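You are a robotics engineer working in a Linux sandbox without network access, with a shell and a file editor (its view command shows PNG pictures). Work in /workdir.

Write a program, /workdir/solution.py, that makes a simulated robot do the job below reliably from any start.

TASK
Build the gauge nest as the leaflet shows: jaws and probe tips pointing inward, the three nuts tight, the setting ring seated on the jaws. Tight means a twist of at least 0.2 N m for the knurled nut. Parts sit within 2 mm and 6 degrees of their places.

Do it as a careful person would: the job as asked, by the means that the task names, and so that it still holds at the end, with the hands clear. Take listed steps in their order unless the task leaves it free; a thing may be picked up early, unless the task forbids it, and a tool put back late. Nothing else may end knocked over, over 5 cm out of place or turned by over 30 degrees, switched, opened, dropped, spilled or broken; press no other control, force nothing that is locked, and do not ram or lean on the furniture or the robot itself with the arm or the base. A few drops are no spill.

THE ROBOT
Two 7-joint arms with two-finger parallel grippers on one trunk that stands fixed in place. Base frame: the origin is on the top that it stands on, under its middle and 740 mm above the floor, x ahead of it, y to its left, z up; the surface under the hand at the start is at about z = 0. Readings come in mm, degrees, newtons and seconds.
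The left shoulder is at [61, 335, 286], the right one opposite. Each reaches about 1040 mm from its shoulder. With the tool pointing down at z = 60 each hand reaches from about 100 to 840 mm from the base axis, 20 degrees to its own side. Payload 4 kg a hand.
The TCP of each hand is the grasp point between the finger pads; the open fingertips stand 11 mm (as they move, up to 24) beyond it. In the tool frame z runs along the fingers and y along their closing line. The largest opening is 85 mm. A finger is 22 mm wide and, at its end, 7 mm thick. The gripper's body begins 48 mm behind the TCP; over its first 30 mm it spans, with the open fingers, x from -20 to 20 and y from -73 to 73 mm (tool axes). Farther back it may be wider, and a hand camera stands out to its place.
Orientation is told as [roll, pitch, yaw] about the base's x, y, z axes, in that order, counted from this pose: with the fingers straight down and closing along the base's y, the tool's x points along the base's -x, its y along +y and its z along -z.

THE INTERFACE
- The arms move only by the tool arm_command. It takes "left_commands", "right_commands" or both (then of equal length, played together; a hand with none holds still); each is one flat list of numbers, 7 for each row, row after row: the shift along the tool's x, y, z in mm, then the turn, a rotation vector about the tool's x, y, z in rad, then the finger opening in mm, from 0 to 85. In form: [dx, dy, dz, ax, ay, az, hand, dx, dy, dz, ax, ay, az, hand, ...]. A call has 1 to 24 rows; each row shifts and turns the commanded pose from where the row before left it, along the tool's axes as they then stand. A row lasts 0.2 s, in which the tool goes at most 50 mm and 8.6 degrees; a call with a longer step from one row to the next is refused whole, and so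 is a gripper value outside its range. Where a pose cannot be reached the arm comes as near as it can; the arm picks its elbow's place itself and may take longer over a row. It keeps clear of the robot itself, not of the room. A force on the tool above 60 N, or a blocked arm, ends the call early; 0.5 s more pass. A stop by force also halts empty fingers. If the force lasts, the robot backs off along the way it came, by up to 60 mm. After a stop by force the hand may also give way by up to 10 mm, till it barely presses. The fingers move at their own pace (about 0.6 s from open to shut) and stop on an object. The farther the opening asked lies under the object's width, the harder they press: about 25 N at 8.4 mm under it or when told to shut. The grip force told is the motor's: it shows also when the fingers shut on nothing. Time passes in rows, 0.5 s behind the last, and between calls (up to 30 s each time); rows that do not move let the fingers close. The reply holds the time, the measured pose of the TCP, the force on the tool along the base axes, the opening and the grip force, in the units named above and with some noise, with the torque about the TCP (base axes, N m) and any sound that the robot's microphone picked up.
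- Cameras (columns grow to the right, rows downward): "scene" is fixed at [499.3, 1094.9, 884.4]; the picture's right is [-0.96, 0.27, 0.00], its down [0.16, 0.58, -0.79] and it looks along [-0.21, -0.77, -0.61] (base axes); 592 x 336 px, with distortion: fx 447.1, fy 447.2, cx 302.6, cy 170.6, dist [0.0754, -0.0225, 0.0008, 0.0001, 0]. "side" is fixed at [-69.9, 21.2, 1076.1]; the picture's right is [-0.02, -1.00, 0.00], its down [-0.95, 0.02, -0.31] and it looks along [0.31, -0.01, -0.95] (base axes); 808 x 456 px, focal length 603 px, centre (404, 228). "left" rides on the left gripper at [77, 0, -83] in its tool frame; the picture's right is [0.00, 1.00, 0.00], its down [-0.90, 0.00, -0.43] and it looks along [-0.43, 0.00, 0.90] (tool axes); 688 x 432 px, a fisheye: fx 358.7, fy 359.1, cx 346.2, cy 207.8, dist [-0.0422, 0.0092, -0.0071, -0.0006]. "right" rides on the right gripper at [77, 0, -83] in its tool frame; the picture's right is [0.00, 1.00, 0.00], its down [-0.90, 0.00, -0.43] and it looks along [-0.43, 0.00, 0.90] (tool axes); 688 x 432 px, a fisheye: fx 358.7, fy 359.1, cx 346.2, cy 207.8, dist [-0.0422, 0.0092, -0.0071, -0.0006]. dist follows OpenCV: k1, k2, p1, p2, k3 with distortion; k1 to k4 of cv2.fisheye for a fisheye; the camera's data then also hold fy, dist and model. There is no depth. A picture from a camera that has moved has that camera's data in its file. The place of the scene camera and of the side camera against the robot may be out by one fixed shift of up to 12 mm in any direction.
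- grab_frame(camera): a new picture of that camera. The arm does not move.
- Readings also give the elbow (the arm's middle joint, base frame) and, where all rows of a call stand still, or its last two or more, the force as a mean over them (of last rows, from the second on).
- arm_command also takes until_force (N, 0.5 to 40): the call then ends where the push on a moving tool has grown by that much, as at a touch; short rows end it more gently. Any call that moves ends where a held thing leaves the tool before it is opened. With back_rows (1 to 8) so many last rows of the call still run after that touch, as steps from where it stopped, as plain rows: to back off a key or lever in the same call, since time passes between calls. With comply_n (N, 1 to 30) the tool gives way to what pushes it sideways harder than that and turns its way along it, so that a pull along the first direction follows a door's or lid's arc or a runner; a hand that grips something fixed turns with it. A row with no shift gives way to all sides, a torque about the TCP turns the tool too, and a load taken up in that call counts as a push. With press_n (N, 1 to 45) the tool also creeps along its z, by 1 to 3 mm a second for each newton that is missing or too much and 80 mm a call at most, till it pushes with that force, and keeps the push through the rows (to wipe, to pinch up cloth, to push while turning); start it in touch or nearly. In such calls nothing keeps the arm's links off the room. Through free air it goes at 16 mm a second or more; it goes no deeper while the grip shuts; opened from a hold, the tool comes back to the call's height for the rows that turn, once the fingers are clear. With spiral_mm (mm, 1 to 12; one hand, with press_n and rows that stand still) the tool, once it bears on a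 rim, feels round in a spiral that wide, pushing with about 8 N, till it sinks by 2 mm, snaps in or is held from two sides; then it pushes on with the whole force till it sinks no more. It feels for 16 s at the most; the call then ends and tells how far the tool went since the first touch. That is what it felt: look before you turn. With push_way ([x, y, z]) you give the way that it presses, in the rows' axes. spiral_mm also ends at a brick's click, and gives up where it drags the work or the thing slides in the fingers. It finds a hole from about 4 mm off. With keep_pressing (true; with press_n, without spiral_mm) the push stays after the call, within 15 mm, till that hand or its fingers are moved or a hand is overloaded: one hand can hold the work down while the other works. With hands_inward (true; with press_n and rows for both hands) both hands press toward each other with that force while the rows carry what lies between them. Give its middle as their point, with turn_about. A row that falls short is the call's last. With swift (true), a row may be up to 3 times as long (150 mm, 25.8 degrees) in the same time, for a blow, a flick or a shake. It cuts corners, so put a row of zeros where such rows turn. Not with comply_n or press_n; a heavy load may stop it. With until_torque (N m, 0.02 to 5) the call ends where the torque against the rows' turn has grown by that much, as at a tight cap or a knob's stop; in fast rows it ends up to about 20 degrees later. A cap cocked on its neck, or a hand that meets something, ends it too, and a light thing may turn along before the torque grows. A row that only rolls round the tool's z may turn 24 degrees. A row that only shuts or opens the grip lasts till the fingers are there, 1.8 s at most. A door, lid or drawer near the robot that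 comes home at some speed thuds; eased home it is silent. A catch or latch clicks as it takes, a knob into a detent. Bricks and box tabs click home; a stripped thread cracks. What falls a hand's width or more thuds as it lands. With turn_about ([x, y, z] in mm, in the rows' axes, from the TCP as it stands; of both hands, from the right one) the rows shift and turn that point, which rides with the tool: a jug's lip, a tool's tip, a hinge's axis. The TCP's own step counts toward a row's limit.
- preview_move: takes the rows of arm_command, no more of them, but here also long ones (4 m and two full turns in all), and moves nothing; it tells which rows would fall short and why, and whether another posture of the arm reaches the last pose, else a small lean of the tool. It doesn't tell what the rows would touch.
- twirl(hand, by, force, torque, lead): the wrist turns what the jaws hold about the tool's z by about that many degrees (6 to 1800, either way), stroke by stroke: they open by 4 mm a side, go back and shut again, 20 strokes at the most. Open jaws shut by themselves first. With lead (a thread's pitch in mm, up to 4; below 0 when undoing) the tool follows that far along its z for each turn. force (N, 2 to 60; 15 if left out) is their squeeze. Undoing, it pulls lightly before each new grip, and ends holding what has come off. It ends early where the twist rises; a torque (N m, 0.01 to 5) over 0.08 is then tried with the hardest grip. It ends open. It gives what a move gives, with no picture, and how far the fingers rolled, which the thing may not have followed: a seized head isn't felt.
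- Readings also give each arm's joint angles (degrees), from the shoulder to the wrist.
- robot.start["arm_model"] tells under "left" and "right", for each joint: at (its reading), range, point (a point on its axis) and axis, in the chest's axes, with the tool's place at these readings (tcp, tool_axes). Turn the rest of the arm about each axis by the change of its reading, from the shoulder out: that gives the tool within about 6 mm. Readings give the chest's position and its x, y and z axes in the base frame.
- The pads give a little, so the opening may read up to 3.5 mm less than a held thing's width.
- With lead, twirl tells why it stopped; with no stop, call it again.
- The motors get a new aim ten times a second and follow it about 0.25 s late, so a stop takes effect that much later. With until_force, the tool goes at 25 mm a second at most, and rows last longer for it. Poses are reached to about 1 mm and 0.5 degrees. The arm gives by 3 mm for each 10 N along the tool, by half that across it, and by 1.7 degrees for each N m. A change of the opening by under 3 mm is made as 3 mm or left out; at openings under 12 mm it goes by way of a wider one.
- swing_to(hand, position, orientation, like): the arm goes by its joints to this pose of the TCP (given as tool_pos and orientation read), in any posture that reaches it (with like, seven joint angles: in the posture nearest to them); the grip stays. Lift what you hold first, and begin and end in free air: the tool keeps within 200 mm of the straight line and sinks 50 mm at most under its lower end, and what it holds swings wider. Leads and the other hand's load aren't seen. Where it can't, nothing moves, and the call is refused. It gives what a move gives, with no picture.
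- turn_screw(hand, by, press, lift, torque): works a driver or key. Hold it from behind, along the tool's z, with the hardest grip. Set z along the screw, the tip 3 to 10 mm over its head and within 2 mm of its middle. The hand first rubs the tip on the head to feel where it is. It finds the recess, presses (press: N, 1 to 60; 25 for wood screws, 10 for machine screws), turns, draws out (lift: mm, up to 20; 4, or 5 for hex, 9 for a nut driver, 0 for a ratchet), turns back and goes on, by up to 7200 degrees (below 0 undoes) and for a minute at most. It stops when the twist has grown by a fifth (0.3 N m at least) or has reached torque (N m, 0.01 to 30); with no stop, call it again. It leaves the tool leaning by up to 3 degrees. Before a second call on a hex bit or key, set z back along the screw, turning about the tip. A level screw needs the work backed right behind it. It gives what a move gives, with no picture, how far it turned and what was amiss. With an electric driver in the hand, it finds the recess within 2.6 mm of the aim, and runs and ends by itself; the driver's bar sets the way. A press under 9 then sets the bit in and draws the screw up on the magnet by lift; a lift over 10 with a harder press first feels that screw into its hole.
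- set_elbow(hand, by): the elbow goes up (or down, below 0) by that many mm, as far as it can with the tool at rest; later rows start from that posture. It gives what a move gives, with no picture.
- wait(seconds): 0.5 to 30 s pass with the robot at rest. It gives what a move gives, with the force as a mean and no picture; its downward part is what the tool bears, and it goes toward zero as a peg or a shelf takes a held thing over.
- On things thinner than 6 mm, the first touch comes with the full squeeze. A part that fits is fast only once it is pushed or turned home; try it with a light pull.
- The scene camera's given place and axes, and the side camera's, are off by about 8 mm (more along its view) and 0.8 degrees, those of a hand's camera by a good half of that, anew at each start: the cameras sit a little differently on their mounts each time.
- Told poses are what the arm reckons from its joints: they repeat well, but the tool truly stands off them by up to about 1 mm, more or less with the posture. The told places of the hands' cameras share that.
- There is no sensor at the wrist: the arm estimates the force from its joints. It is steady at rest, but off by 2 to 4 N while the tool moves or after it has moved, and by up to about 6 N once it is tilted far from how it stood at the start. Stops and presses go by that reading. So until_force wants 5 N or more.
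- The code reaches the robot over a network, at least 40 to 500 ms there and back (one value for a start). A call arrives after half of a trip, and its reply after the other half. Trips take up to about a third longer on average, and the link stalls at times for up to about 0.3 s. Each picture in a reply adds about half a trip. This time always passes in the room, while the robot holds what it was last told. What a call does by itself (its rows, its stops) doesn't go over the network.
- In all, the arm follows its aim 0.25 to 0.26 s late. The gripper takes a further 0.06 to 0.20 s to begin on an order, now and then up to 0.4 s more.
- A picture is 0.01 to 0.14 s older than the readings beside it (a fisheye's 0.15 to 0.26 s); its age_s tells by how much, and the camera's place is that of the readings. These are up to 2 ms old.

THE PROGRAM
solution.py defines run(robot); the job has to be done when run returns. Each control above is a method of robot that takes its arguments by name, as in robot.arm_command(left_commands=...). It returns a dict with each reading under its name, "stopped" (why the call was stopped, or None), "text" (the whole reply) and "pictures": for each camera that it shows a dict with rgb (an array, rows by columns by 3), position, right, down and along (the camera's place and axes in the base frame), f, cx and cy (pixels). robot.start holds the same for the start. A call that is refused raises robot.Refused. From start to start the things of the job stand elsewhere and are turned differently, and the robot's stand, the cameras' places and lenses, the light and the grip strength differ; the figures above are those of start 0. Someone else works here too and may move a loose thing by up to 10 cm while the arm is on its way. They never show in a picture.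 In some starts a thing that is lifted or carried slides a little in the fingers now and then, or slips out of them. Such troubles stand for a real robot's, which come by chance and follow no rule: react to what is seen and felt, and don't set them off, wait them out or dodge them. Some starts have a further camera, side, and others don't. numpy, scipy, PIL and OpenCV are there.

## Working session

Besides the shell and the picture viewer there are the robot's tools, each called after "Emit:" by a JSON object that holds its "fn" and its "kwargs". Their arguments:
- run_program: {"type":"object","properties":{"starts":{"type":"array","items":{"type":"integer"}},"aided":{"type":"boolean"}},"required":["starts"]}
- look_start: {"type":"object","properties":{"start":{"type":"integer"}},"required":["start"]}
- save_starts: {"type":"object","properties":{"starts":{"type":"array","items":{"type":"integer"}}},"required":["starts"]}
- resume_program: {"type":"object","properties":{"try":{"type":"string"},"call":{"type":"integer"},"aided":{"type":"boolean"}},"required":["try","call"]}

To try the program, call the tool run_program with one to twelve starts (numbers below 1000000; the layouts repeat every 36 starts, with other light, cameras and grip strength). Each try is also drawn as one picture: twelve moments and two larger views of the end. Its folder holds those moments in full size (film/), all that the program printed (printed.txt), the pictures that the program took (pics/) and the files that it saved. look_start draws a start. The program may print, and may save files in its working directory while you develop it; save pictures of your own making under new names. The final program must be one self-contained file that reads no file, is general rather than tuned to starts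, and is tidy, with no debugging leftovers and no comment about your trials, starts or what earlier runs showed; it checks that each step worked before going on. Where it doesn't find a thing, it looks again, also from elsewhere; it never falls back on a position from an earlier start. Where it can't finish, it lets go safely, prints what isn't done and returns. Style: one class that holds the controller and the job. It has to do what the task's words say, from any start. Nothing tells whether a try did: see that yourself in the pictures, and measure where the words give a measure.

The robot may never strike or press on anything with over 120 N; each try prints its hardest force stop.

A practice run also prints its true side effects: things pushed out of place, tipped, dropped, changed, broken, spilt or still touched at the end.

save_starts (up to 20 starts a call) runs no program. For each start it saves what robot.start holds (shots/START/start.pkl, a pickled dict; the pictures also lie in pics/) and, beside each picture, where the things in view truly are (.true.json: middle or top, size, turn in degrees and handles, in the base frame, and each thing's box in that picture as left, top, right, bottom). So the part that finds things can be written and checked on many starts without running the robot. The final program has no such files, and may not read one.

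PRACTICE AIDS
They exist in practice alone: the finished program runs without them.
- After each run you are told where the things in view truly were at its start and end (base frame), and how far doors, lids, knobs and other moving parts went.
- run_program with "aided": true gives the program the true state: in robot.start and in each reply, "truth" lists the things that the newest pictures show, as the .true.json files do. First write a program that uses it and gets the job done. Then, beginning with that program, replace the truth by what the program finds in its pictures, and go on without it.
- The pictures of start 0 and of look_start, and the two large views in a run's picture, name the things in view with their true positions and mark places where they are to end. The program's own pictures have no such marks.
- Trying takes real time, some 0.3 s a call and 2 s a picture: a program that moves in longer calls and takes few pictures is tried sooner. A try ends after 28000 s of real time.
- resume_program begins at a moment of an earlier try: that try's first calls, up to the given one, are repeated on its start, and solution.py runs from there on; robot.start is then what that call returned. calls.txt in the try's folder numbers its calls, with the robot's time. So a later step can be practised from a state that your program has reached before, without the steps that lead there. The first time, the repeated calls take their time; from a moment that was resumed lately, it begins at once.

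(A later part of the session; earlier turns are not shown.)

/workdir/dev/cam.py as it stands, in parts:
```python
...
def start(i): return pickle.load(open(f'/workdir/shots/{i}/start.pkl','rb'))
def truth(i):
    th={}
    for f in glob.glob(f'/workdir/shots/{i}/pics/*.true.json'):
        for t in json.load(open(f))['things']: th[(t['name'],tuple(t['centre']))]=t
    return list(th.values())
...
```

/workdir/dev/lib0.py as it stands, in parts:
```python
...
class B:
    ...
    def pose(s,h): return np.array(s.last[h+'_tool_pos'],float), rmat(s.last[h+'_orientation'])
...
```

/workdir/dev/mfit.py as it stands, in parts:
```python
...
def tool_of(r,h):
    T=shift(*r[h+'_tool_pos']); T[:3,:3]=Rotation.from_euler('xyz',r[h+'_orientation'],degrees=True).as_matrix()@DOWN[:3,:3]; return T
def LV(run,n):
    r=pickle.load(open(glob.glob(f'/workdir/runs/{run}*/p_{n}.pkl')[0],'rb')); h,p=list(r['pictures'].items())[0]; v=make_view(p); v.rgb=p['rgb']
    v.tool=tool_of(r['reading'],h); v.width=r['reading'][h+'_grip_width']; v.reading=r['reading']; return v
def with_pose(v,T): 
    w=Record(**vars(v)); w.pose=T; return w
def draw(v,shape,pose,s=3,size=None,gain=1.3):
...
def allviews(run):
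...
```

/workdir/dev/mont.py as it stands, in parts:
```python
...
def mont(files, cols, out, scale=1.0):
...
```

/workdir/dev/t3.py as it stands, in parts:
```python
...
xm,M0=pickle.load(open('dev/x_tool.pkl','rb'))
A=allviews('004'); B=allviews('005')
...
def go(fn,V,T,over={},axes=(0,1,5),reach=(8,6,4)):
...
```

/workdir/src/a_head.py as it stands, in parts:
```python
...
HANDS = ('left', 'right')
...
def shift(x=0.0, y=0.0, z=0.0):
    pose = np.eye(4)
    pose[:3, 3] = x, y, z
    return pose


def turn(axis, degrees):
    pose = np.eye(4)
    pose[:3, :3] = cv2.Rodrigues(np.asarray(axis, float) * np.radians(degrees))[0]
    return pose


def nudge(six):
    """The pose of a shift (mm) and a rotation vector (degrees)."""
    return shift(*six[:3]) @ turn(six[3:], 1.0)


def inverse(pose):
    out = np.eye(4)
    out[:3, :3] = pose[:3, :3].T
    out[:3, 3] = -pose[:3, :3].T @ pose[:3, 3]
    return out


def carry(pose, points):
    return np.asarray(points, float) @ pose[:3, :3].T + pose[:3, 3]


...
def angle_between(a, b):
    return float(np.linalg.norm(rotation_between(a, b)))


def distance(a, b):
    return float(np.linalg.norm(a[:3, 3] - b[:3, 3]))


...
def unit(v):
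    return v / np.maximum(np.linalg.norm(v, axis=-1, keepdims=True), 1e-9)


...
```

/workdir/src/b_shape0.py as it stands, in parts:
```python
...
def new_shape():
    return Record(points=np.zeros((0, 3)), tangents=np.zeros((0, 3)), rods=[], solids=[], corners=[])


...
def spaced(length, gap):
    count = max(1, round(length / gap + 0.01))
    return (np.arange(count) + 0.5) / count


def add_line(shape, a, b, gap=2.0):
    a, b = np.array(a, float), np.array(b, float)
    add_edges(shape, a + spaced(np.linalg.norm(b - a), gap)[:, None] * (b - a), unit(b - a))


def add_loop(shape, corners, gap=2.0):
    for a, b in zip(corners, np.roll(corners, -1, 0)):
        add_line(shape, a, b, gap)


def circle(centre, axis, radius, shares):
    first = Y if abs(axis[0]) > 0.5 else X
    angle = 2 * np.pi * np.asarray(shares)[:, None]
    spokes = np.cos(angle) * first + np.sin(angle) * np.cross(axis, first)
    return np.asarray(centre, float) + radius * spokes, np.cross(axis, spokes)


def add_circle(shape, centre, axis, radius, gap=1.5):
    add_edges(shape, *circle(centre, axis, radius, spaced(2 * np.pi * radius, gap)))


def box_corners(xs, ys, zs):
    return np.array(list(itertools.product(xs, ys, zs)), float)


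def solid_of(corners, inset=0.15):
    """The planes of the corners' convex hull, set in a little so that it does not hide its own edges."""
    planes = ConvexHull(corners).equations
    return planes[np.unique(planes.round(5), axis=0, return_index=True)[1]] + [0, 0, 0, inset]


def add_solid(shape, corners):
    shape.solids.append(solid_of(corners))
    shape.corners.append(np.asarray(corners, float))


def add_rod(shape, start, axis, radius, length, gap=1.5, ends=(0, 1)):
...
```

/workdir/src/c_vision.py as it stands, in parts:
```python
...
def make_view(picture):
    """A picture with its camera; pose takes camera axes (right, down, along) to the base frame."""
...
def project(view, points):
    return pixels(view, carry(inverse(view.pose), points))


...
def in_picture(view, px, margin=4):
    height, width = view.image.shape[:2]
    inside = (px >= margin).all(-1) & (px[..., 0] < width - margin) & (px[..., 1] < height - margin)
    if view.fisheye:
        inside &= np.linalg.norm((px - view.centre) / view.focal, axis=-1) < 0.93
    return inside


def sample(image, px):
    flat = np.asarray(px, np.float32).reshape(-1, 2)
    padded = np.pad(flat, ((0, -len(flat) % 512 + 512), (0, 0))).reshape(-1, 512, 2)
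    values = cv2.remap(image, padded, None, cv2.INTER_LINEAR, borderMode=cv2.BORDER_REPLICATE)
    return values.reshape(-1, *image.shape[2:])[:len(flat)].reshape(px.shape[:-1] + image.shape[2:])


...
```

View /workdir/v/m.png

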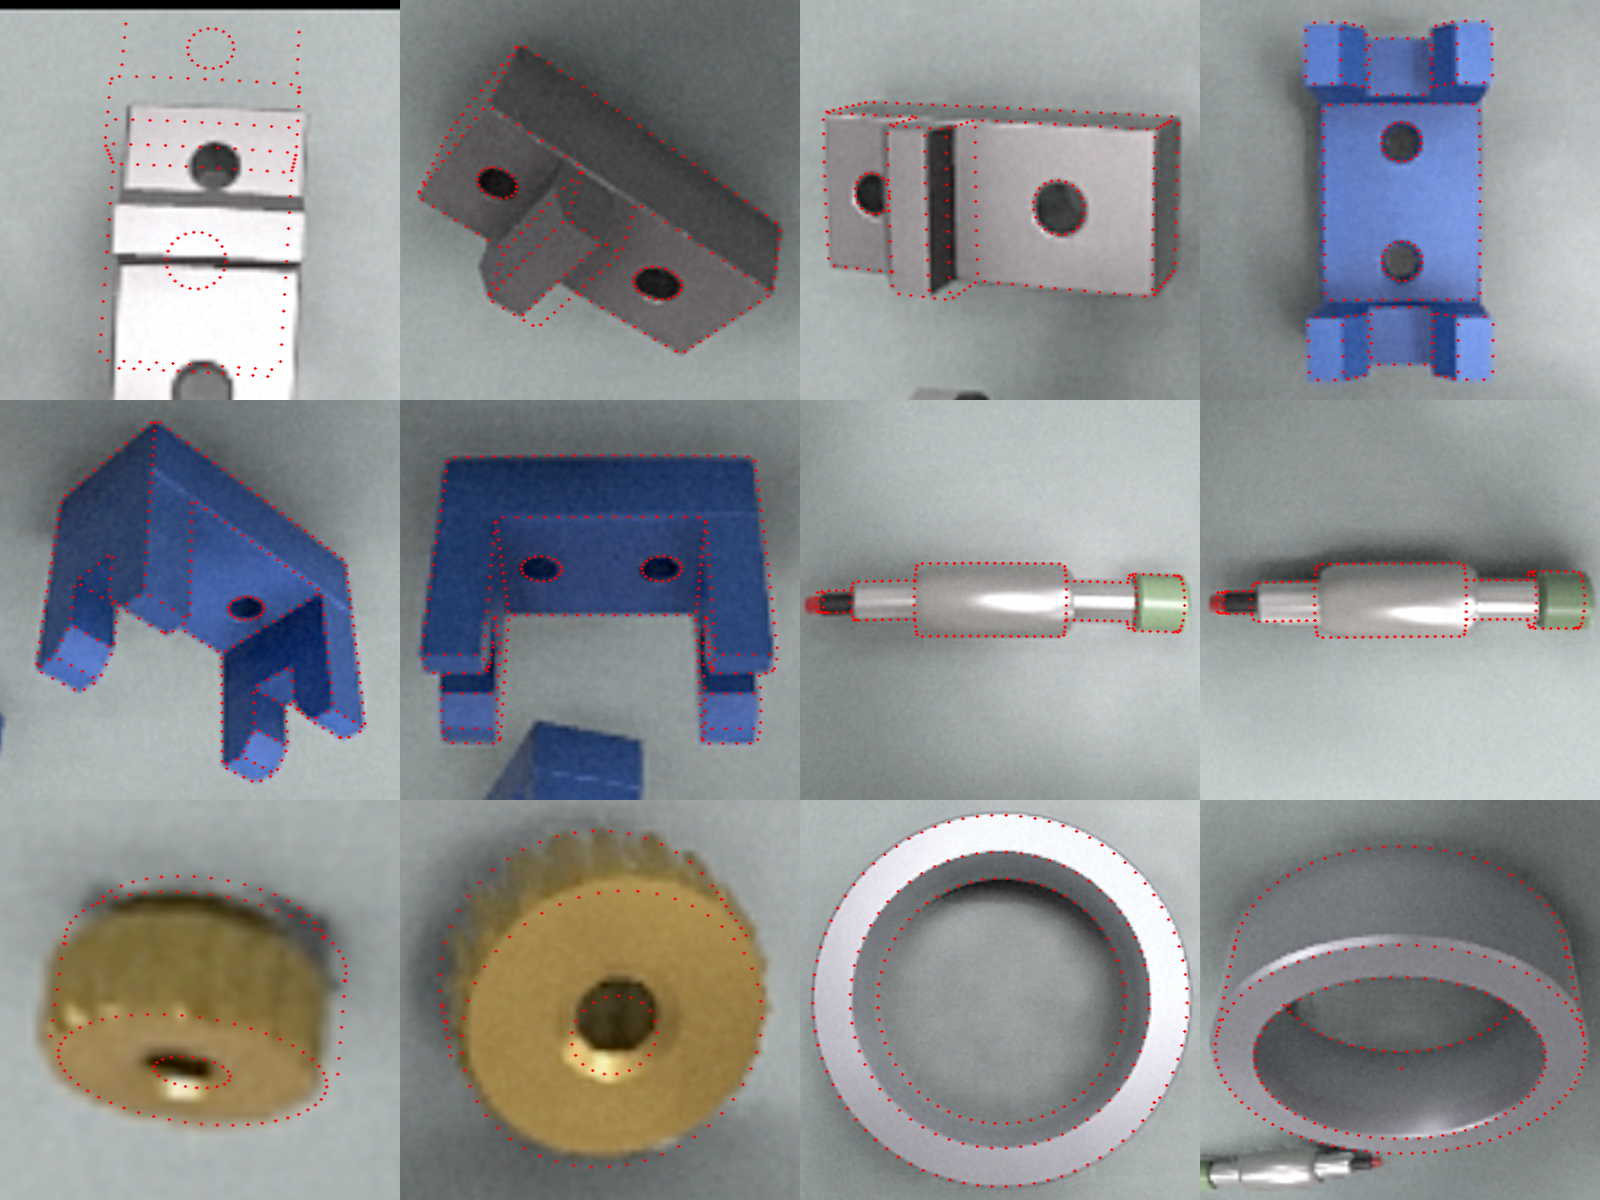

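```bash
cd /workdir && python3 - <<'E'
s=open('dev/t3.py').read().split("ims=[]")[0]
s+='''
ims=[]
S=go(jaw_p,[A[n] for n in ('jaw1a','jaw1b','jaw1c','jaw2a','jaw2b','jaw2c','jaw3a','jaw3b','jaw3c')],shift(142,140)@turn(Z,200),dict(wa=3.3,wb=11.5,ch=3,cz=18,h1=-12)); ims+=[draw(*S[k],400) for k in (1,3)]
S=go(nut_p,[B[n] for n in ('nut1a','nut1b','nut1c','open85','open60','open0')],shift(225,-66),dict(rc=5),axes=(0,1)); ims+=[draw(*S[k],400) for k in (2,3)]
def pad_p(w=42.5,t=7,tip=11,x=11,L=37.5,c=2.):
    s=new_shape()
    for sy in (-1,1):
        for y in (w,w+t): add_line(s,(x,sy*y,tip-c),(x,sy*y,tip-L),1)
        add_line(s,(x-c,sy*w,tip),(-x+c,sy*w,tip),1)
        add_line(s,(x-c*.3,sy*w,tip-c*.3),(x-c*.3,sy*(w+t),tip-c*.3),1)
        add_line(s,(x,sy*w,tip-L),(x,sy*(w+t),tip-L),1)
        add_line(s,(-x,sy*w,tip-c),(-x,sy*w,tip-L+10),1)
    return s
for n,tip in (('open85',11),('open60',19),('open40',22.5),('open26',24)):
    v=B[n]; v.screens=[]; v=with_pose(v,M0@nudge(xm)); print(v.width)
    S=go(pad_p,[v],np.eye(4),dict(w=v.width/2,tip=tip),axes=(1,)); ims.append(draw(*S[0],400,gain=1.8))
mont(ims,4,'v/m.png')
'''
open('dev/t4.py','w').write(s)
E
python3 dev/t4.py
```

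```text
jaw_p [142.05 140.2    0.  ] -159.7 0.83 {'h': 13.77, 'x0': -24.63, 'x1': 24.22, 'w': 10.75, 'wa': 3.15, 'wb': 11.73, 'ch': 3.09, 'cz': 18.82, 'top': 23.0, 'h1': -11.82, 'r1': 3.54, 'h2': 16.22, 'r2': 2.85}
nut_p [227.44 -66.74   0.  ] 0.0 0.61 {'r': 12.64, 'rt': 12.56, 'z0': 2.86, 'top': 13.21, 'rh': 8.15, 'rc': 3.26, 'rb': 3.1, 'zb': 12.5}
85.1
pad_p [0.   0.25 0.  ] 0.0 0.94 {'w': 43.18, 't': 4.9, 'tip': 11.82, 'x': 12.19, 'L': 39.55, 'c': 2.0}
60.5
pad_p [0.   0.24 0.  ] 0.0 0.75 {'w': 30.74, 't': 4.84, 'tip': 17.83, 'x': 12.68, 'L': 38.11, 'c': 2.03}
40.5
pad_p [0.   0.23 0.  ] 0.0 0.92 {'w': 20.11, 't': 6.6, 'tip': 22.09, 'x': 10.92, 'L': 37.29, 'c': 3.96}
26.5
pad_p [0.   0.23 0.  ] 0.0 0.93 {'w': 13.14, 't': 6.62, 'tip': 23.43, 'x': 10.85, 'L': 37.14, 'c': 3.34}
```

View /workdir/v/m.png

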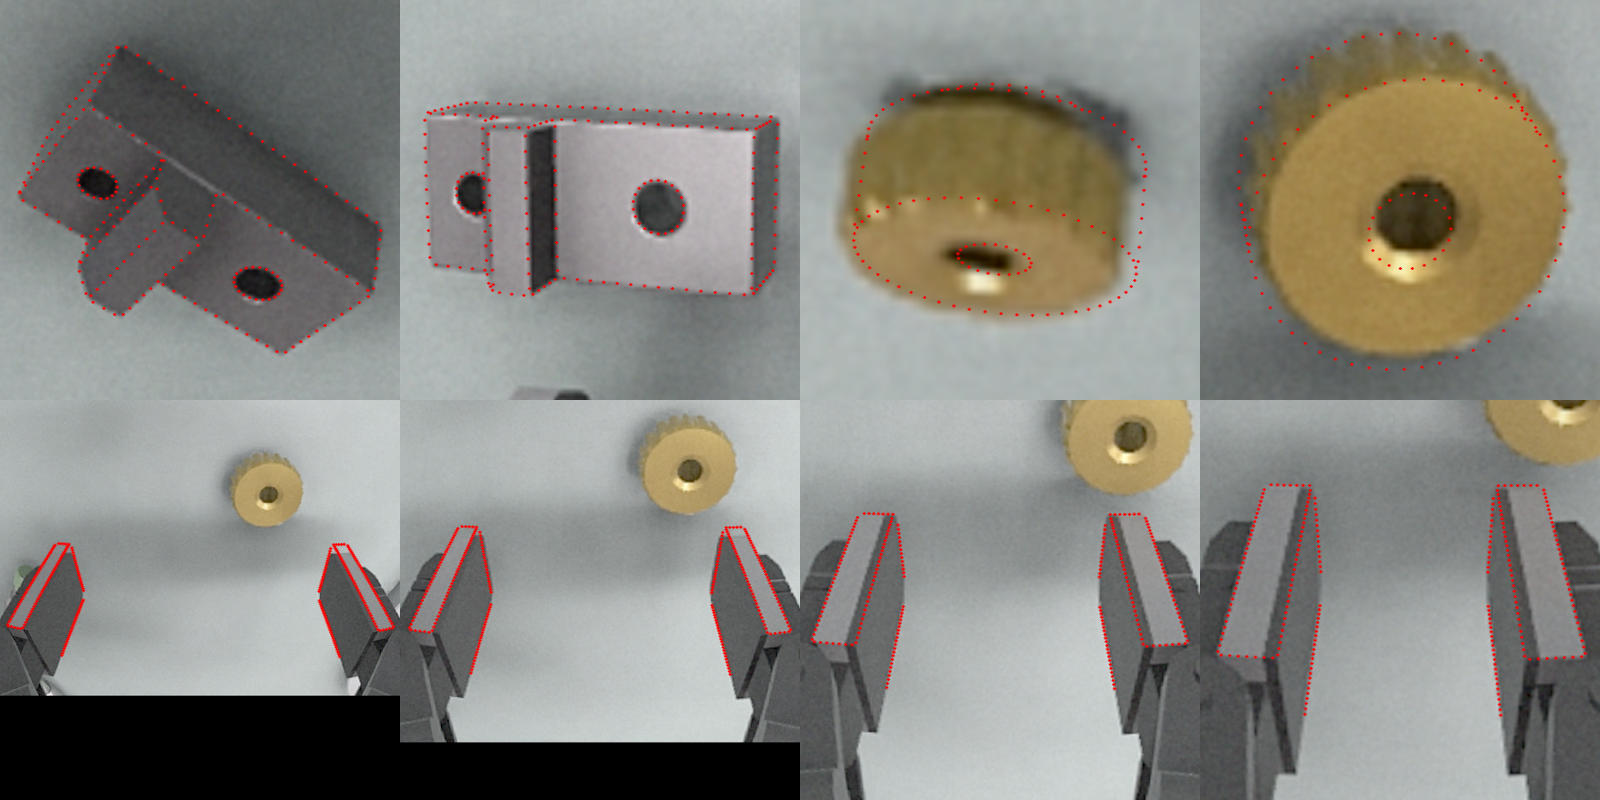

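```bash
cd /workdir && cat > dev/t5.py <<'E'
exec(open('/workdir/dev/mfit.py').read())
from cam import start,truth
def chroma(im):
    L=np.log(im+4); return L[...,1]-0.5*(L[...,0]+L[...,2]), L[...,2]-L[...,0], L.mean(-1)
A=allviews('004'); B=allviews('005')
for v in list(A.values())[::6]+list(B.values())[::6]:
    im=cv2.GaussianBlur(v.image,(0,0),2); o=[]
    for p in ((320,140,12),(150,-60,0),(350,-100,0),(200,300,0)):
        u=project(v,np.array([p])); o.append(np.array(chroma(sample(im,u)[0])).round(3) if in_picture(v,u)[0] else None)
    print(v.name,*o)
ims=[]
for i in (2,4,23,13):
    s=start(i)
    for c in ('scene','right','left'):
        v=make_view(s['pictures'][c]); g,b,l=chroma(cv2.GaussianBlur(v.image,(0,0),1.2))
        ims.append(cv2.resize(cv2.applyColorMap(np.clip(128+g*700,0,255).astype(np.uint8),cv2.COLORMAP_TURBO),(460,280),interpolation=cv2.INTER_AREA))
mont(ims,3,'v/m.png')
E
python3 dev/t5.py
```

```text
cradle0a [-0.03  0.03  5.28] [0.06 0.05 4.81] [0.04 0.06 4.82] None
cradle2a [-0.03  0.03  5.31] None [0.04 0.06 4.86] None
jaw0a [-0.03  0.02  4.65] None None [0.05 0.08 4.95]
jaw2c [-0.    0.02  4.13] None None None
nut1b None None [0.05 0.07 4.88] None
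plate3 [-0.03  0.03  5.05] None [-0.01 -0.01  3.28] [0.05 0.08 4.82]
plate9 [-0.04  0.03  4.35] [0.05 0.05 4.83] [0.04 0.06 4.77] None
probe1c [-0.03  0.03  4.98] None [0.04 0.06 4.87] [0.05 0.08 4.87]
cradle0a None None [0.04 0.06 5.07] None
cradle2a None None None None
jawgrip [0.01 0.08 2.9 ] None None [0.05 0.08 4.98]
nut1a None [0.06 0.05 4.91] [0.05 0.05 3.69] None
open0 None None [-0.    0.02  2.94] None
probe0a None [0.04 0.05 5.09] [0.04 0.06 5.01] None
ring0a None None None None
```

View /workdir/v/m.png

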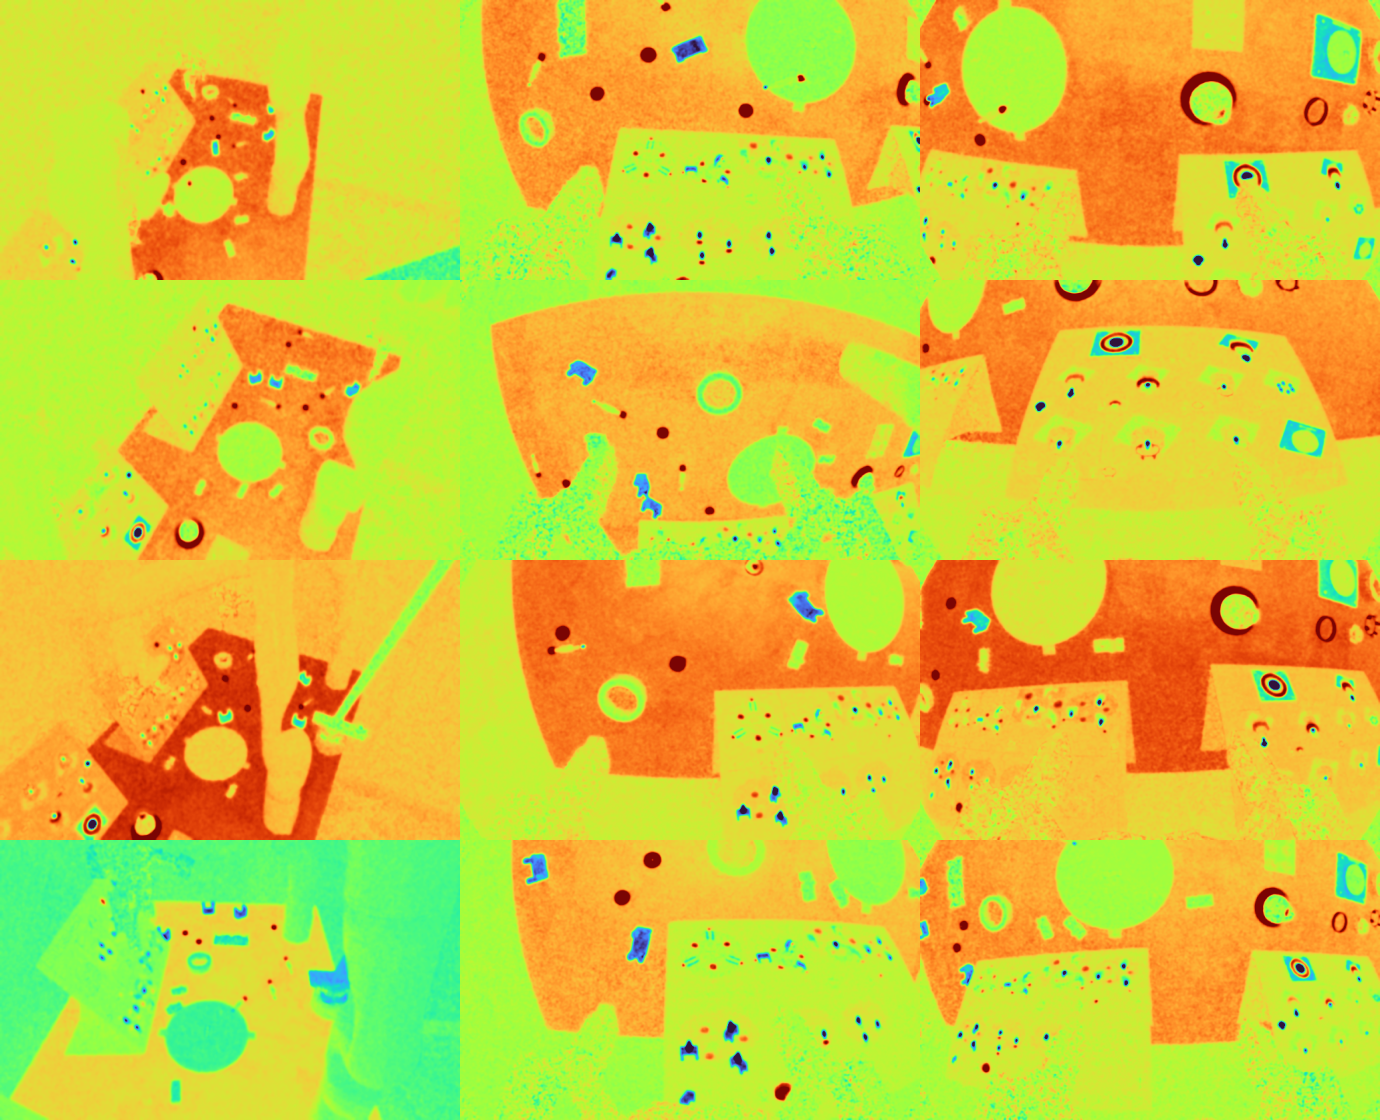

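```bash
cd /workdir && cat >> dev/cam.py <<'E'
PARTS=('stepped jaw','knurled nut','probe cradle','gauge probe','setting ring')
def plate_xy(i):
    T=truth(i)
    for t in T:
        if t['name']=='rubber boot': return np.array(t['centre'][:2])-[54.8,316.4]
        if t['name']=='probe rest': return np.array(t['centre'][:2])-[293-338.2,-282-111.6]
    for t in T:
        if t['name']=='leaflet': return np.array(t['centre'][:2])-[587-338.2,600-111.6]
E
python3 - <<'E'
import sys; sys.path.insert(0,'/workdir/dev')
from cam import *
np.set_printoptions(suppress=True,precision=0)
far=[];near=[]
for i in range(36):
    P=plate_xy(i); T=[t for t in truth(i) if t['name'] in PARTS]
    for t in T:
        c=np.array(t['centre'][:2]); d=np.linalg.norm(c-P)
        if t['tilt'] or t['foot_top_z'][0]>0 or d<125: print(i,t['name'],c-P,'d',round(d),t['yaw'],t['tilt'],t['foot_top_z'],t['size'])
        r=c-[60,-330]; l=c-[60,330]; rel=(t['yaw']-np.degrees(np.arctan2(r[1],r[0]))+90)%180-90
        if np.linalg.norm(r)>715 and np.linalg.norm(l)>715: far.append((i,t['name'].split()[1],int(np.linalg.norm(r)),int(rel),int(c[1]-P[1]+660)))
        if np.linalg.norm(r)<160: near.append((i,t['name'].split()[1],int(np.linalg.norm(r)),int(rel)))
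    D=[(int(np.linalg.norm(np.array(a['centre'][:2])-b['centre'][:2])),a['name'],b['name']) for a in T for b in T if a is not b]
    if min(D)[0]<58: print('   close',i,min(D))
print(far); print(near)
E
```

```text
0 stepped jaw [90. 82.] d 122 126.0 0 [0.0, 23.0] [49.0, 22.0, 23.0]
2 gauge probe [ 71. -41.] d 82 108.0 0 [12.0, 26.0] [69.0, 14.0, 14.0]
7 stepped jaw [-34. 114.] d 119 -167.0 0 [0.0, 23.0] [49.0, 22.0, 23.0]
9 knurled nut [ -24. -122.] d 124 136.0 0 [0.0, 14.0] [26.0, 26.0, 14.0]
13 gauge probe [-82. -97.] d 127 -120.0 17 [-3.0, 27.0] [69.0, 14.0, 14.0]
   close 15 (57, 'knurled nut', 'probe cradle')
   close 17 (56, 'stepped jaw', 'stepped jaw')
22 gauge probe [ -71. -102.] d 124 -65.0 0 [0.0, 14.0] [69.0, 14.0, 14.0]
23 gauge probe [ 113. -536.] d 547 -88.0 75 [-2.0, 15.0] [69.0, 14.0, 14.0]
   close 23 (29, 'gauge probe', 'knurled nut')
29 stepped jaw [ -41. -118.] d 125 166.0 0 [0.0, 23.0] [49.0, 22.0, 23.0]
   close 29 (43, 'gauge probe', 'knurled nut')
30 knurled nut [  41. -116.] d 123 -49.0 0 [0.0, 14.0] [26.0, 26.0, 14.0]
[(4, 'probe', 812, 62, 55), (4, 'nut', 751, -79, 142), (11, 'cradle', 762, -41, 281), (11, 'cradle', 721, -9, 233), (11, 'nut', 793, -16, 152), (18, 'cradle', 729, -43, 253), (25, 'cradle', 767, -23, 107), (25, 'probe', 813, -57, 93), (25, 'probe', 774, 42, 193), (33, 'probe', 786, -55, 74), (33, 'probe', 774, -55, 191), (33, 'nut', 804, -82, 110)]
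[(0, 'nut', 104, 31), (0, 'nut', 128, 82), (1, 'probe', 146, -73), (2, 'jaw', 153, -13), (3, 'jaw', 150, -89), (3, 'jaw', 116, -70), (4, 'jaw', 159, 89), (5, 'probe', 158, 3), (7, 'probe', 97, -70), (8, 'nut', 158, 69), (9, 'probe', 122, 10), (13, 'nut', 84, 5), (14, 'nut', 121, -7), (15, 'jaw', 127, -60), (16, 'jaw', 143, 72), (16, 'jaw', 154, -38), (17, 'nut', 142, 14), (19, 'cradle', 111, 62), (21, 'nut', 120, 49), (23, 'cradle', 131, -63), (24, 'nut', 144, -17), (24, 'nut', 130, -81), (24, 'nut', 119, 89), (27, 'jaw', 140, 0), (27, 'ring', 145, -17), (29, 'cradle', 94, 70), (31, 'probe', 106, 13), (35, 'jaw', 156, 58)]
```

```bash
cd /workdir && cat > src/b_shape1.py <<'E'
# The plate's frame lies on the bench under its middle, with x through a stud. A part's x points inward
# when it is fitted, and its frame lies under its middle (a probe's on its axis).
PLATE_RADIUS, PLATE_TOP = 107.6, 12.0
STUD_CIRCLE, STUD_TOP, DOWEL_CIRCLE, PIN_TOP = 64.0, 35.0, 36.0, 21.0
CRADLE_CIRCLE, CRADLE_HOLES = 78.0, 9.0
JAW_CIRCLE, JAW_STEP, JAW_WALL = 52.4, 14.0, 23.0
PROBE_LEVEL = 27.2


def plate_shape():
    shape = new_shape()
    for z in (0, PLATE_TOP - 0.2):
        add_circle(shape, (0, 0, z), Z, PLATE_RADIUS, 4)
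    add_solid(shape, np.vstack([circle((0, 0, z), Z, PLATE_RADIUS, np.arange(48) / 48)[0]
                                for z in (0, PLATE_TOP - 0.2)]))
    add_loop(shape, np.array([(x, y, PLATE_TOP) for x, y in ((8, 20), (-8, 20), (-8, -20), (8, -20))]), 1.0)
    for angle in (0, 120, 240):
        spoke = turn(Z, angle)[:3, 0]
        for radius in (DOWEL_CIRCLE, -CRADLE_CIRCLE - CRADLE_HOLES, -CRADLE_CIRCLE + CRADLE_HOLES):
            add_rod(shape, radius * spoke + PLATE_TOP * Z, Z, 2.45, 6.5, 1.0, ends=(0,))
        add_solid(shape, np.vstack([circle(STUD_CIRCLE * spoke + z * Z, Z, 3.2, np.arange(8) / 8)[0]
                                    for z in (PLATE_TOP, STUD_TOP)]))
    for side in (-1, 1):
        add_line(shape, (side * 127.7, -11.8, 4), (side * 127.7, 11.8, 4))
        for y in (-11.8, 11.8):
            add_line(shape, (side * 109, y, 4), (side * 127.7, y, 4))
        add_solid(shape, box_corners((side * 100, side * 127.7), (-11.8, 11.8), (0, 4)))
        add_solid(shape, box_corners((side * 113, side * 123), (-5, 5), (0, 9)))
    return shape


def jaw_shape():
    shape, half, end = new_shape(), 10.85, 24.45
    wall = [(11.9, JAW_STEP), (11.9, 19), (8.85, JAW_WALL), (3.35, JAW_WALL), (3.35, JAW_STEP)]
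    profile = [(-end, 0), (end, 0), (end, JAW_STEP - 0.2)] + wall + [(-end, JAW_STEP - 0.2)]
    for y in (-half, half):
        add_loop(shape, np.array([(x, y, z) for x, z in profile]))
    for x, z in profile:
        add_line(shape, (x, -half, z), (x, half, z))
    add_solid(shape, box_corners((-end, end), (-half, half), (0, JAW_STEP - 0.2)))
    add_solid(shape, [(x, y, z) for x, z in wall[1:4] + [(3.35, 0), (11.9, 0)] for y in (-half, half)])
    for radius, hole in ((STUD_CIRCLE, 3.5), (DOWEL_CIRCLE, 2.85)):
        for z in (0, JAW_STEP - 0.2):
            add_circle(shape, (JAW_CIRCLE - radius, 0, z), Z, hole, 0.8)
    return shape


def nut_shape():
    shape = new_shape()
    add_rod(shape, (0, 0, 3), Z, 12.6, 10, ends=(0,))
    add_rod(shape, (0, 0, 0), Z, 8.5, 3, ends=(0,))
    add_circle(shape, (0, 0, 13.8), Z, 12.1)
    add_circle(shape, (0, 0, 14), Z, 4.9, 1.0)
    return shape


def cradle_shape():
    shape, half, end, inner, floor = new_shape(), 11.8, 22.85, 14.85, 12.0
    post = [(half, 35.2), (7.3, 35.2), (4.3, 31.3), (4.3, 23.3)]
    fork = post + [(-y, z) for y, z in post[::-1]]
    for side in (-1, 1):
        add_loop(shape, np.array([(side * end, y, z) for y, z in fork + [(-half, 0), (half, 0)]]))
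        add_loop(shape, np.array([(side * inner, y, z) for y, z in fork + [(-half, floor), (half, floor)]]))
        for y, z in fork:
            add_line(shape, (side * inner, y, z), (side * end, y, z))
        add_line(shape, (-end, side * half, 0), (end, side * half, 0))
        add_line(shape, (-inner, side * half, floor), (inner, side * half, floor))
        for z in (0, floor):
            add_circle(shape, (side * CRADLE_HOLES, 0, z), Z, 2.95, 0.8)
        add_solid(shape, box_corners((side * inner, side * end), (-half, half), (0, 23.3)))
        for flank in (-1, 1):
            add_solid(shape, [(side * x, flank * y, z) for x in (inner, end)
                              for y, z in post[:3] + [(4.3, 0), (half, 0)]])
    add_solid(shape, box_corners((-end, end), (-half, half), (0, floor)))
    return shape


def probe_shape():
    shape = new_shape()
    for start, end, radius, ends in ((-35.6, -26.5, 5.4, (0, 1)), (-26.5, -13.5, 3.75, ()),
                                     (-13.5, 13.5, 6.9, (0, 1)), (13.5, 25.7, 3.75, (1,)), (25.7, 33.2, 2.0, (1,))):
        add_rod(shape, (start, 0, 0), X, radius, end - start, ends=ends)
    return shape


def ring_shape():
    shape = new_shape()
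    for z in (0, 26):
        for radius in (39.3, 30.6):
            add_circle(shape, (0, 0, z), Z, radius, 3)
    shape.rods.append((np.zeros(3), Z, 40.0, spaced(26, 3) * 26))
    for k in range(12):
        add_solid(shape, np.vstack([circle((0, 0, z), Z, radius, np.array([k, k + 1]) / 12)[0]
                                    for z in (0, 26) for radius in (39.3, 31.6)]))
    return shape


PLATE = plate_shape()
SHAPES = {'jaw': jaw_shape(), 'nut': nut_shape(), 'cradle': cradle_shape(), 'probe': probe_shape(),
          'ring': ring_shape()}


def seats_of(kind):
    """The places of this kind of part in the plate's frame."""
    if kind == 'ring':
        return [shift(z=PLATE_TOP + JAW_STEP)]
    first, radius, level = {'jaw': (0, JAW_CIRCLE, 0), 'nut': (0, STUD_CIRCLE, JAW_STEP),
                            'cradle': (60, CRADLE_CIRCLE, 0), 'probe': (60, CRADLE_CIRCLE, PROBE_LEVEL)}[kind]
    return [turn(Z, first + 120 * k) @ shift(radius, 0, PLATE_TOP + level) @ turn(Z, 180) for k in range(3)]


# ---------------------------------------------------------------- the gripper, in tool axes

def tip_reach(opening):
    """How far the fingertips stand beyond the TCP."""
    return float(np.interp(opening, [0, 14, 26, 40, 60, 72, 85], [24.1, 24.0, 23.8, 22.5, 18.8, 15.5, 10.7]))


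def finger_screens(opening):
    """Solids that cover the gripper, as far as its camera sees it."""
    half, tip, solids = opening / 2, tip_reach(opening), []
    for side in (-1, 1):
        solids.append(solid_of(box_corners((-11.7, 11.7), (side * (half + 0.3), side * (half + 8)), (tip - 40, tip + 1))))
        solids.append(solid_of(box_corners((-10, 10), (side * (half + 5), side * (half + 17)), (tip - 45, tip - 5))))
        solids.append(solid_of(box_corners((-23, 23), (side * (half - 2), side * (half + 34)), (-90, tip - 36))))
    solids.append(solid_of(box_corners((-26, 26), (-60, 60), (-90, -38))))
    return solids


E
cat > src/d_arm.py <<'E'
# ---------------------------------------------------------------- arms

def joint_frames(arm, joints):
    """For rows of joint angles: the motion of each link from the model's own posture (n x 7 x 4 x 4)."""
    angles = np.radians(np.atleast_2d(joints) - arm.at)
    spins = Rotation.from_rotvec((angles[..., None] * arm.axes).reshape(-1, 3)).as_matrix().reshape(-1, 7, 3, 3)
    frames = np.zeros((len(angles), 7, 4, 4))
    frames[..., :3, :3], frames[..., 3, 3] = spins, 1
    frames[..., :3, 3] = arm.points - (spins @ arm.points[..., None])[..., 0]
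    for k in range(1, 7):
        frames[:, k] = frames[:, k - 1] @ frames[:, k]
    return frames


def joint_places(arm, frames):
    return (frames[..., :3, :3] @ arm.points[..., None])[..., 0] + frames[..., :3, 3]


def make_arm(model, chest, tool):
    """The arm's joints, told at the posture where all angles are zero and it stands straight up."""
    told = Record(at=np.array(model['at']), axes=unit(np.array(model['axis'])), tool=tool,
                  points=np.array(model['point']) + chest)
    frames = joint_frames(told, np.zeros(7))[0]
    points = joint_places(told, frames)
    axes = (frames[:, :3, :3] @ told.axes[..., None])[..., 0]
    arm = Record(at=np.zeros(7), axes=axes, points=points, tool=frames[6] @ tool, limits=np.array(model['range']),
                 signs=np.sign(axes[np.arange(7), [2, 1, 2, 1, 2, 1, 2]]),
                 shoulder=np.array([*points[0, :2], points[1, 2]]),
                 upper=points[3, 2] - points[1, 2], fore=points[5, 2] - points[3, 2])
    arm.wrist = carry(inverse(arm.tool), points[5])
    return arm


def tool_at(arm, joints):
    return joint_frames(arm, joints)[:, 6] @ arm.tool


def settle(arm, joints, goals, rounds=4):
    """The postures next to these that put the tool at the goals, and whether they do."""
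    for _ in range(rounds):
        frames = joint_frames(arm, joints)
        tools = frames[:, 6] @ arm.tool
        twist = Rotation.from_matrix(goals[..., :3, :3] @ tools[:, :3, :3].transpose(0, 2, 1)).as_rotvec()
        error = np.hstack([goals[..., :3, 3] - tools[:, :3, 3], 200 * twist])
        axes = (frames[..., :3, :3] @ arm.axes[..., None])[..., 0]
        jacobian = np.concatenate([np.cross(axes, tools[:, None, :3, 3] - joint_places(arm, frames)), 200 * axes], 2)
        gram = jacobian.transpose(0, 2, 1) @ jacobian + 25 * np.eye(6)
        joints = joints + np.degrees(jacobian @ np.linalg.solve(gram, error[..., None]))[..., 0]
    return joints, np.linalg.norm(error, axis=1) < 1.0


def joint_room(arm, joints):
    """Degrees left to the nearest joint limit; the elbow's count fourfold, as the reach hangs on them."""
    return (np.minimum(joints - arm.limits[:, 0], arm.limits[:, 1] - joints) * [1, 1, 1, 4, 1, 1, 1]).min(-1)


def postures(arm, tool, swivels=(0, -15, 15, -30, 30, -50, 50)):
    """Elbow-up postures that reach a tool pose, and how far each swivels the elbow from straight up."""
    line = carry(tool, arm.wrist) - arm.shoulder
    span = np.linalg.norm(line)
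    bend = np.degrees(np.arccos(np.clip((span ** 2 - arm.upper ** 2 - arm.fore ** 2) / (2 * arm.upper * arm.fore), -1, 1)))
    if not 14 < bend < arm.limits[3, 1]:
        return np.zeros((0, 7)), np.zeros(0)
    ahead, along = line / span, (arm.upper ** 2 - arm.fore ** 2 + span ** 2) / (2 * span)
    up, found = unit(Z - ahead * ahead[2]), []
    for swivel in swivels:
        upper = along * ahead + np.sqrt(arm.upper ** 2 - along ** 2) * (turn(ahead, swivel)[:3, :3] @ up)
        sign = 1 if upper[:2] @ line[:2] > 0 else -1
        pan = np.degrees(np.arctan2(sign * upper[1], sign * upper[0]))
        lean = sign * np.degrees(np.arccos(upper[2] / arm.upper))
        frame = turn(Z, pan) @ turn(Y, lean)
        fore = frame[:3, :3].T @ (line - upper)
        roll = np.degrees(np.arctan2(fore[1], fore[0]))
        rest = ((frame @ turn(Z, roll) @ turn(Y, bend))[:3, :3].T @ tool[:3, :3]) @ arm.tool[:3, :3].T
        for side in (1, -1):
            wrist = np.degrees([np.arctan2(side * rest[1, 2], side * rest[0, 2]), side * np.arccos(np.clip(rest[2, 2], -1, 1)),
                                np.arctan2(side * rest[2, 1], -side * rest[2, 0])])
            if abs(wrist[0]) < 125:
                found.append([*(np.array([pan, lean, roll, bend, *wrist]) * arm.signs), swivel])
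    found = np.array(found)
    joints, reached = settle(arm, found[:, :7], tool)
    good = reached & (joint_room(arm, joints) > 3)
    return joints[good], found[good, 7]


# Balls (x, y, z, radius) that cover the hand with its camera and the wrist, in tool axes.
HAND_BALLS = np.array([(0, 0, -88, 42), (0, 0, -125, 46), (0, 0, -165, 48), (0, 0, -205, 48), (0, 0, -245, 50),
                       (0, 0, -280, 52), (86, 0, -98, 30), (55, 0, -120, 24), (55, -26, -162, 28),
                       (55, 26, -162, 28), (0, -38, -66, 27), (0, 38, -66, 27)], float)


def body_balls(arm, joints, opening):
    """Centres (n x m x 3) and radii of balls that cover the arm; those of the hand and fingers come first."""
    half, tip = opening / 2, tip_reach(opening)
    fingers = [(0, side * y, z, r) for side in (-1, 1)
               for y, z, r in ((half + 4, tip - 10, 13), (half + 8, tip - 28, 14), (half + 15, tip - 50, 23))]
    hand = np.vstack([HAND_BALLS, fingers])
    frames = joint_frames(arm, joints)
    places, tools = joint_places(arm, frames), frames[:, 6] @ arm.tool
    shares = np.linspace(0, 1, 8)[:, None]
    centres = [hand[:, :3] @ tools[:, :3, :3].transpose(0, 2, 1) + tools[:, None, :3, 3],
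               places[:, None, 5] + shares[:-1] * (places[:, None, 3] - places[:, None, 5]),
               places[:, None, 3] + shares[:-1] * (places[:, None, 1] - places[:, None, 3])]
    radii = [hand[:, 3], [58, 52, 48, 48, 48, 50, 56], [70, 60, 54, 54, 54, 54, 60]]
    return np.concatenate(centres, 1), np.concatenate(radii), len(hand)


def off_segment(points, a, b):
    a, line = np.asarray(a, float), np.asarray(b, float) - a
    share = np.clip(((points - a) * line).sum(-1) / (line * line).sum(-1), 0, 1)
    return np.linalg.norm(points - a - share[..., None] * line, axis=-1)


def off_solid(points, solid):
    """A lower bound of the distance from a convex solid; below zero inside it."""
    return (points @ solid[:, :3].T + solid[:, 3]).max(-1)


TRUNK_BAR = solid_of(box_corners((-120, 78), (-29, 29), (85, 120)), 0)
TRUNK_FOOT = solid_of(np.vstack([circle((0, 0, z), Z, 52, np.arange(12) / 12)[0] for z in (-5, 90)]), 0)


def off_trunk(points):
    mast = off_segment(points, (-10, 0, 110), (-175, 0, 890)) - 22
    head = off_segment(points, (-172, -60, 896), (-172, 60, 896)) - 60
    return np.minimum.reduce([mast, head, off_solid(points, TRUNK_BAR), off_solid(points, TRUNK_FOOT)])


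E
cat > dev/t6.py <<'E'
exec(open('/workdir/dev/mfit.py').read())
for f in ('b_shape1','d_arm'): exec(open(f'/workdir/src/{f}.py').read())
from cam import start
s=start(0); arms={h:make_arm(s['arm_model'][h],np.array(s['chest position']),tool_of(s,h)) for h in HANDS}
for h in HANDS: a=arms[h]; print(a.points,a.signs,a.wrist,a.upper,a.fore)
E=[]
import time
for v in list(allviews('005').values())[::4]:
    q=np.array(v.reading['right_joint angles']); T=tool_at(arms['right'],q)[0]; t=time.time(); J,sw=postures(arms['right'],v.tool); t=time.time()-t
    print(round(distance(T,v.tool),1),round(angle_between(T,v.tool),2),q,len(J),J[0] if len(J) else '',round(t*1000,1))
# overlay hand balls on left camera pictures
ims=[]
for n in ('jawshow0','jawshow1','jawshow2'):
    v=LV('005',n); q=np.array(v.reading['right_joint angles']); v.pose=v.pose@shift(z=5)
    ims.append((v,[('right',q,22)]))
for i in (1,4): 
    s=start(i); v=make_view(s['pictures']['side']); v.rgb=s['pictures']['side']['rgb']; ims.append((v,[(h,np.array(s[h+'_joint angles']),85) for h in HANDS]))
out=[]
for v,L in ims[3:]:
    im=cv2.resize(np.ascontiguousarray(v.rgb[...,::-1]),None,fx=1,fy=1)
    for h,q,w in L:
        C,R,n=body_balls(arms[h],q,w)
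        for c,r in zip(C[0],R):
            d=np.linalg.norm(c-v.pose[:3,3]); u=project(v,c); cv2.circle(im,(int(u[0]),int(u[1])),int(r/d*v.focal[0]),(0,0,255),1)
    out.append(im)
mont(out,2,'v/m.png')
E
python3 dev/t6.py
```

```text
[[  59.8   330.2   157.4 ]
 [  59.85  335.56  285.7 ]
 [  59.79  341.89  496.03]
 [  59.85  335.5   706.44]
 [  59.89  329.16  914.86]
 [  59.8   328.94 1020.8 ]
 [  59.86  328.76 1188.3 ]] [-1.  1.  1.  1.  1.  1.  1.] [   0.5    0.4 -309.6] 420.73996842791786 314.36094169246337
[[  59.8  -329.8   157.4 ]
 [  59.82 -335.22  285.7 ]
 [  59.79 -341.57  496.14]
 [  59.83 -335.19  706.5 ]
 [  59.8  -328.78  914.93]
 [  59.86 -328.64 1020.81]
 [  59.8  -328.42 1188.21]] [ 1.  1. -1.  1. -1.  1. -1.] [   0.27    0.73 -309.5 ] 420.79862168616086 314.3162173149582
0.3 0.07 [-12.5  52.8 -52.3 100.1  49.8  68.8 175.2] 7 [  18.47   39.78    0.02  101.44   11.78   50.94 -150.79] 2.5
0.8 0.16 [-30.   38.3 -50.  124.3  60.7  32.9 126.4] 11 [   5.24   27.35   -0.11  125.69   -3.19   17.13 -171.82] 1.6
0.8 0.08 [ 16.2  29.5 -19.2 138.8  89.6  35.   28.5] 14 [ 31.02  27.73   0.08 139.23  89.26  25.47  28.83] 1.8
0.5 0.09 [ 49.6  56.5 -45.1  91.3  47.6  52.9  92.2] 8 [ 74.89  46.74  -0.02  92.44  -0.19  40.81 129.38] 1.4
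0.8 0.15 [ 31.7  41.1 -44.2 117.1  59.1  44.3  64.1] 9 [ 62.1   32.16  -0.03 118.25  20.9   26.67  99.39] 1.6
0.7 0.14 [ 54.5  52.3 -22.4  83.2  26.2  77.1   4. ] 7 [66.83 49.77  0.02 83.73 11.17 72.96 17.25] 1.3
0.3 0.08 [ 20.7  38.4 -42.2 131.2  55.4  30.3  72.6] 11 [ 51.18  30.16  -0.04 132.27  -0.38  17.56 129.28] 1.6
0.7 0.11 [ 20.5  38.5 -42.3 131.1  55.5  30.3  72.3] 11 [ 51.06  30.24  -0.04 132.25  -0.85  17.49 129.45] 1.4
0.3 0.03 [  3.5  25.  -24.2 144.9  70.6   3.  142.1] 0  0.0
0.5 0.05 [ -2.4  62.4 -53.8  78.2  39.   73.8 126.7] 6 [ 23.11  49.75   0.01  79.46  -6.25  64.63 160.41] 1.3
0.8 0.1 [ 13.8  43.5 -31.2  99.7  36.3  54.4  26.3] 7 [ 33.6   38.86   0.   100.46  11.64  46.97  48.01] 1.4
```

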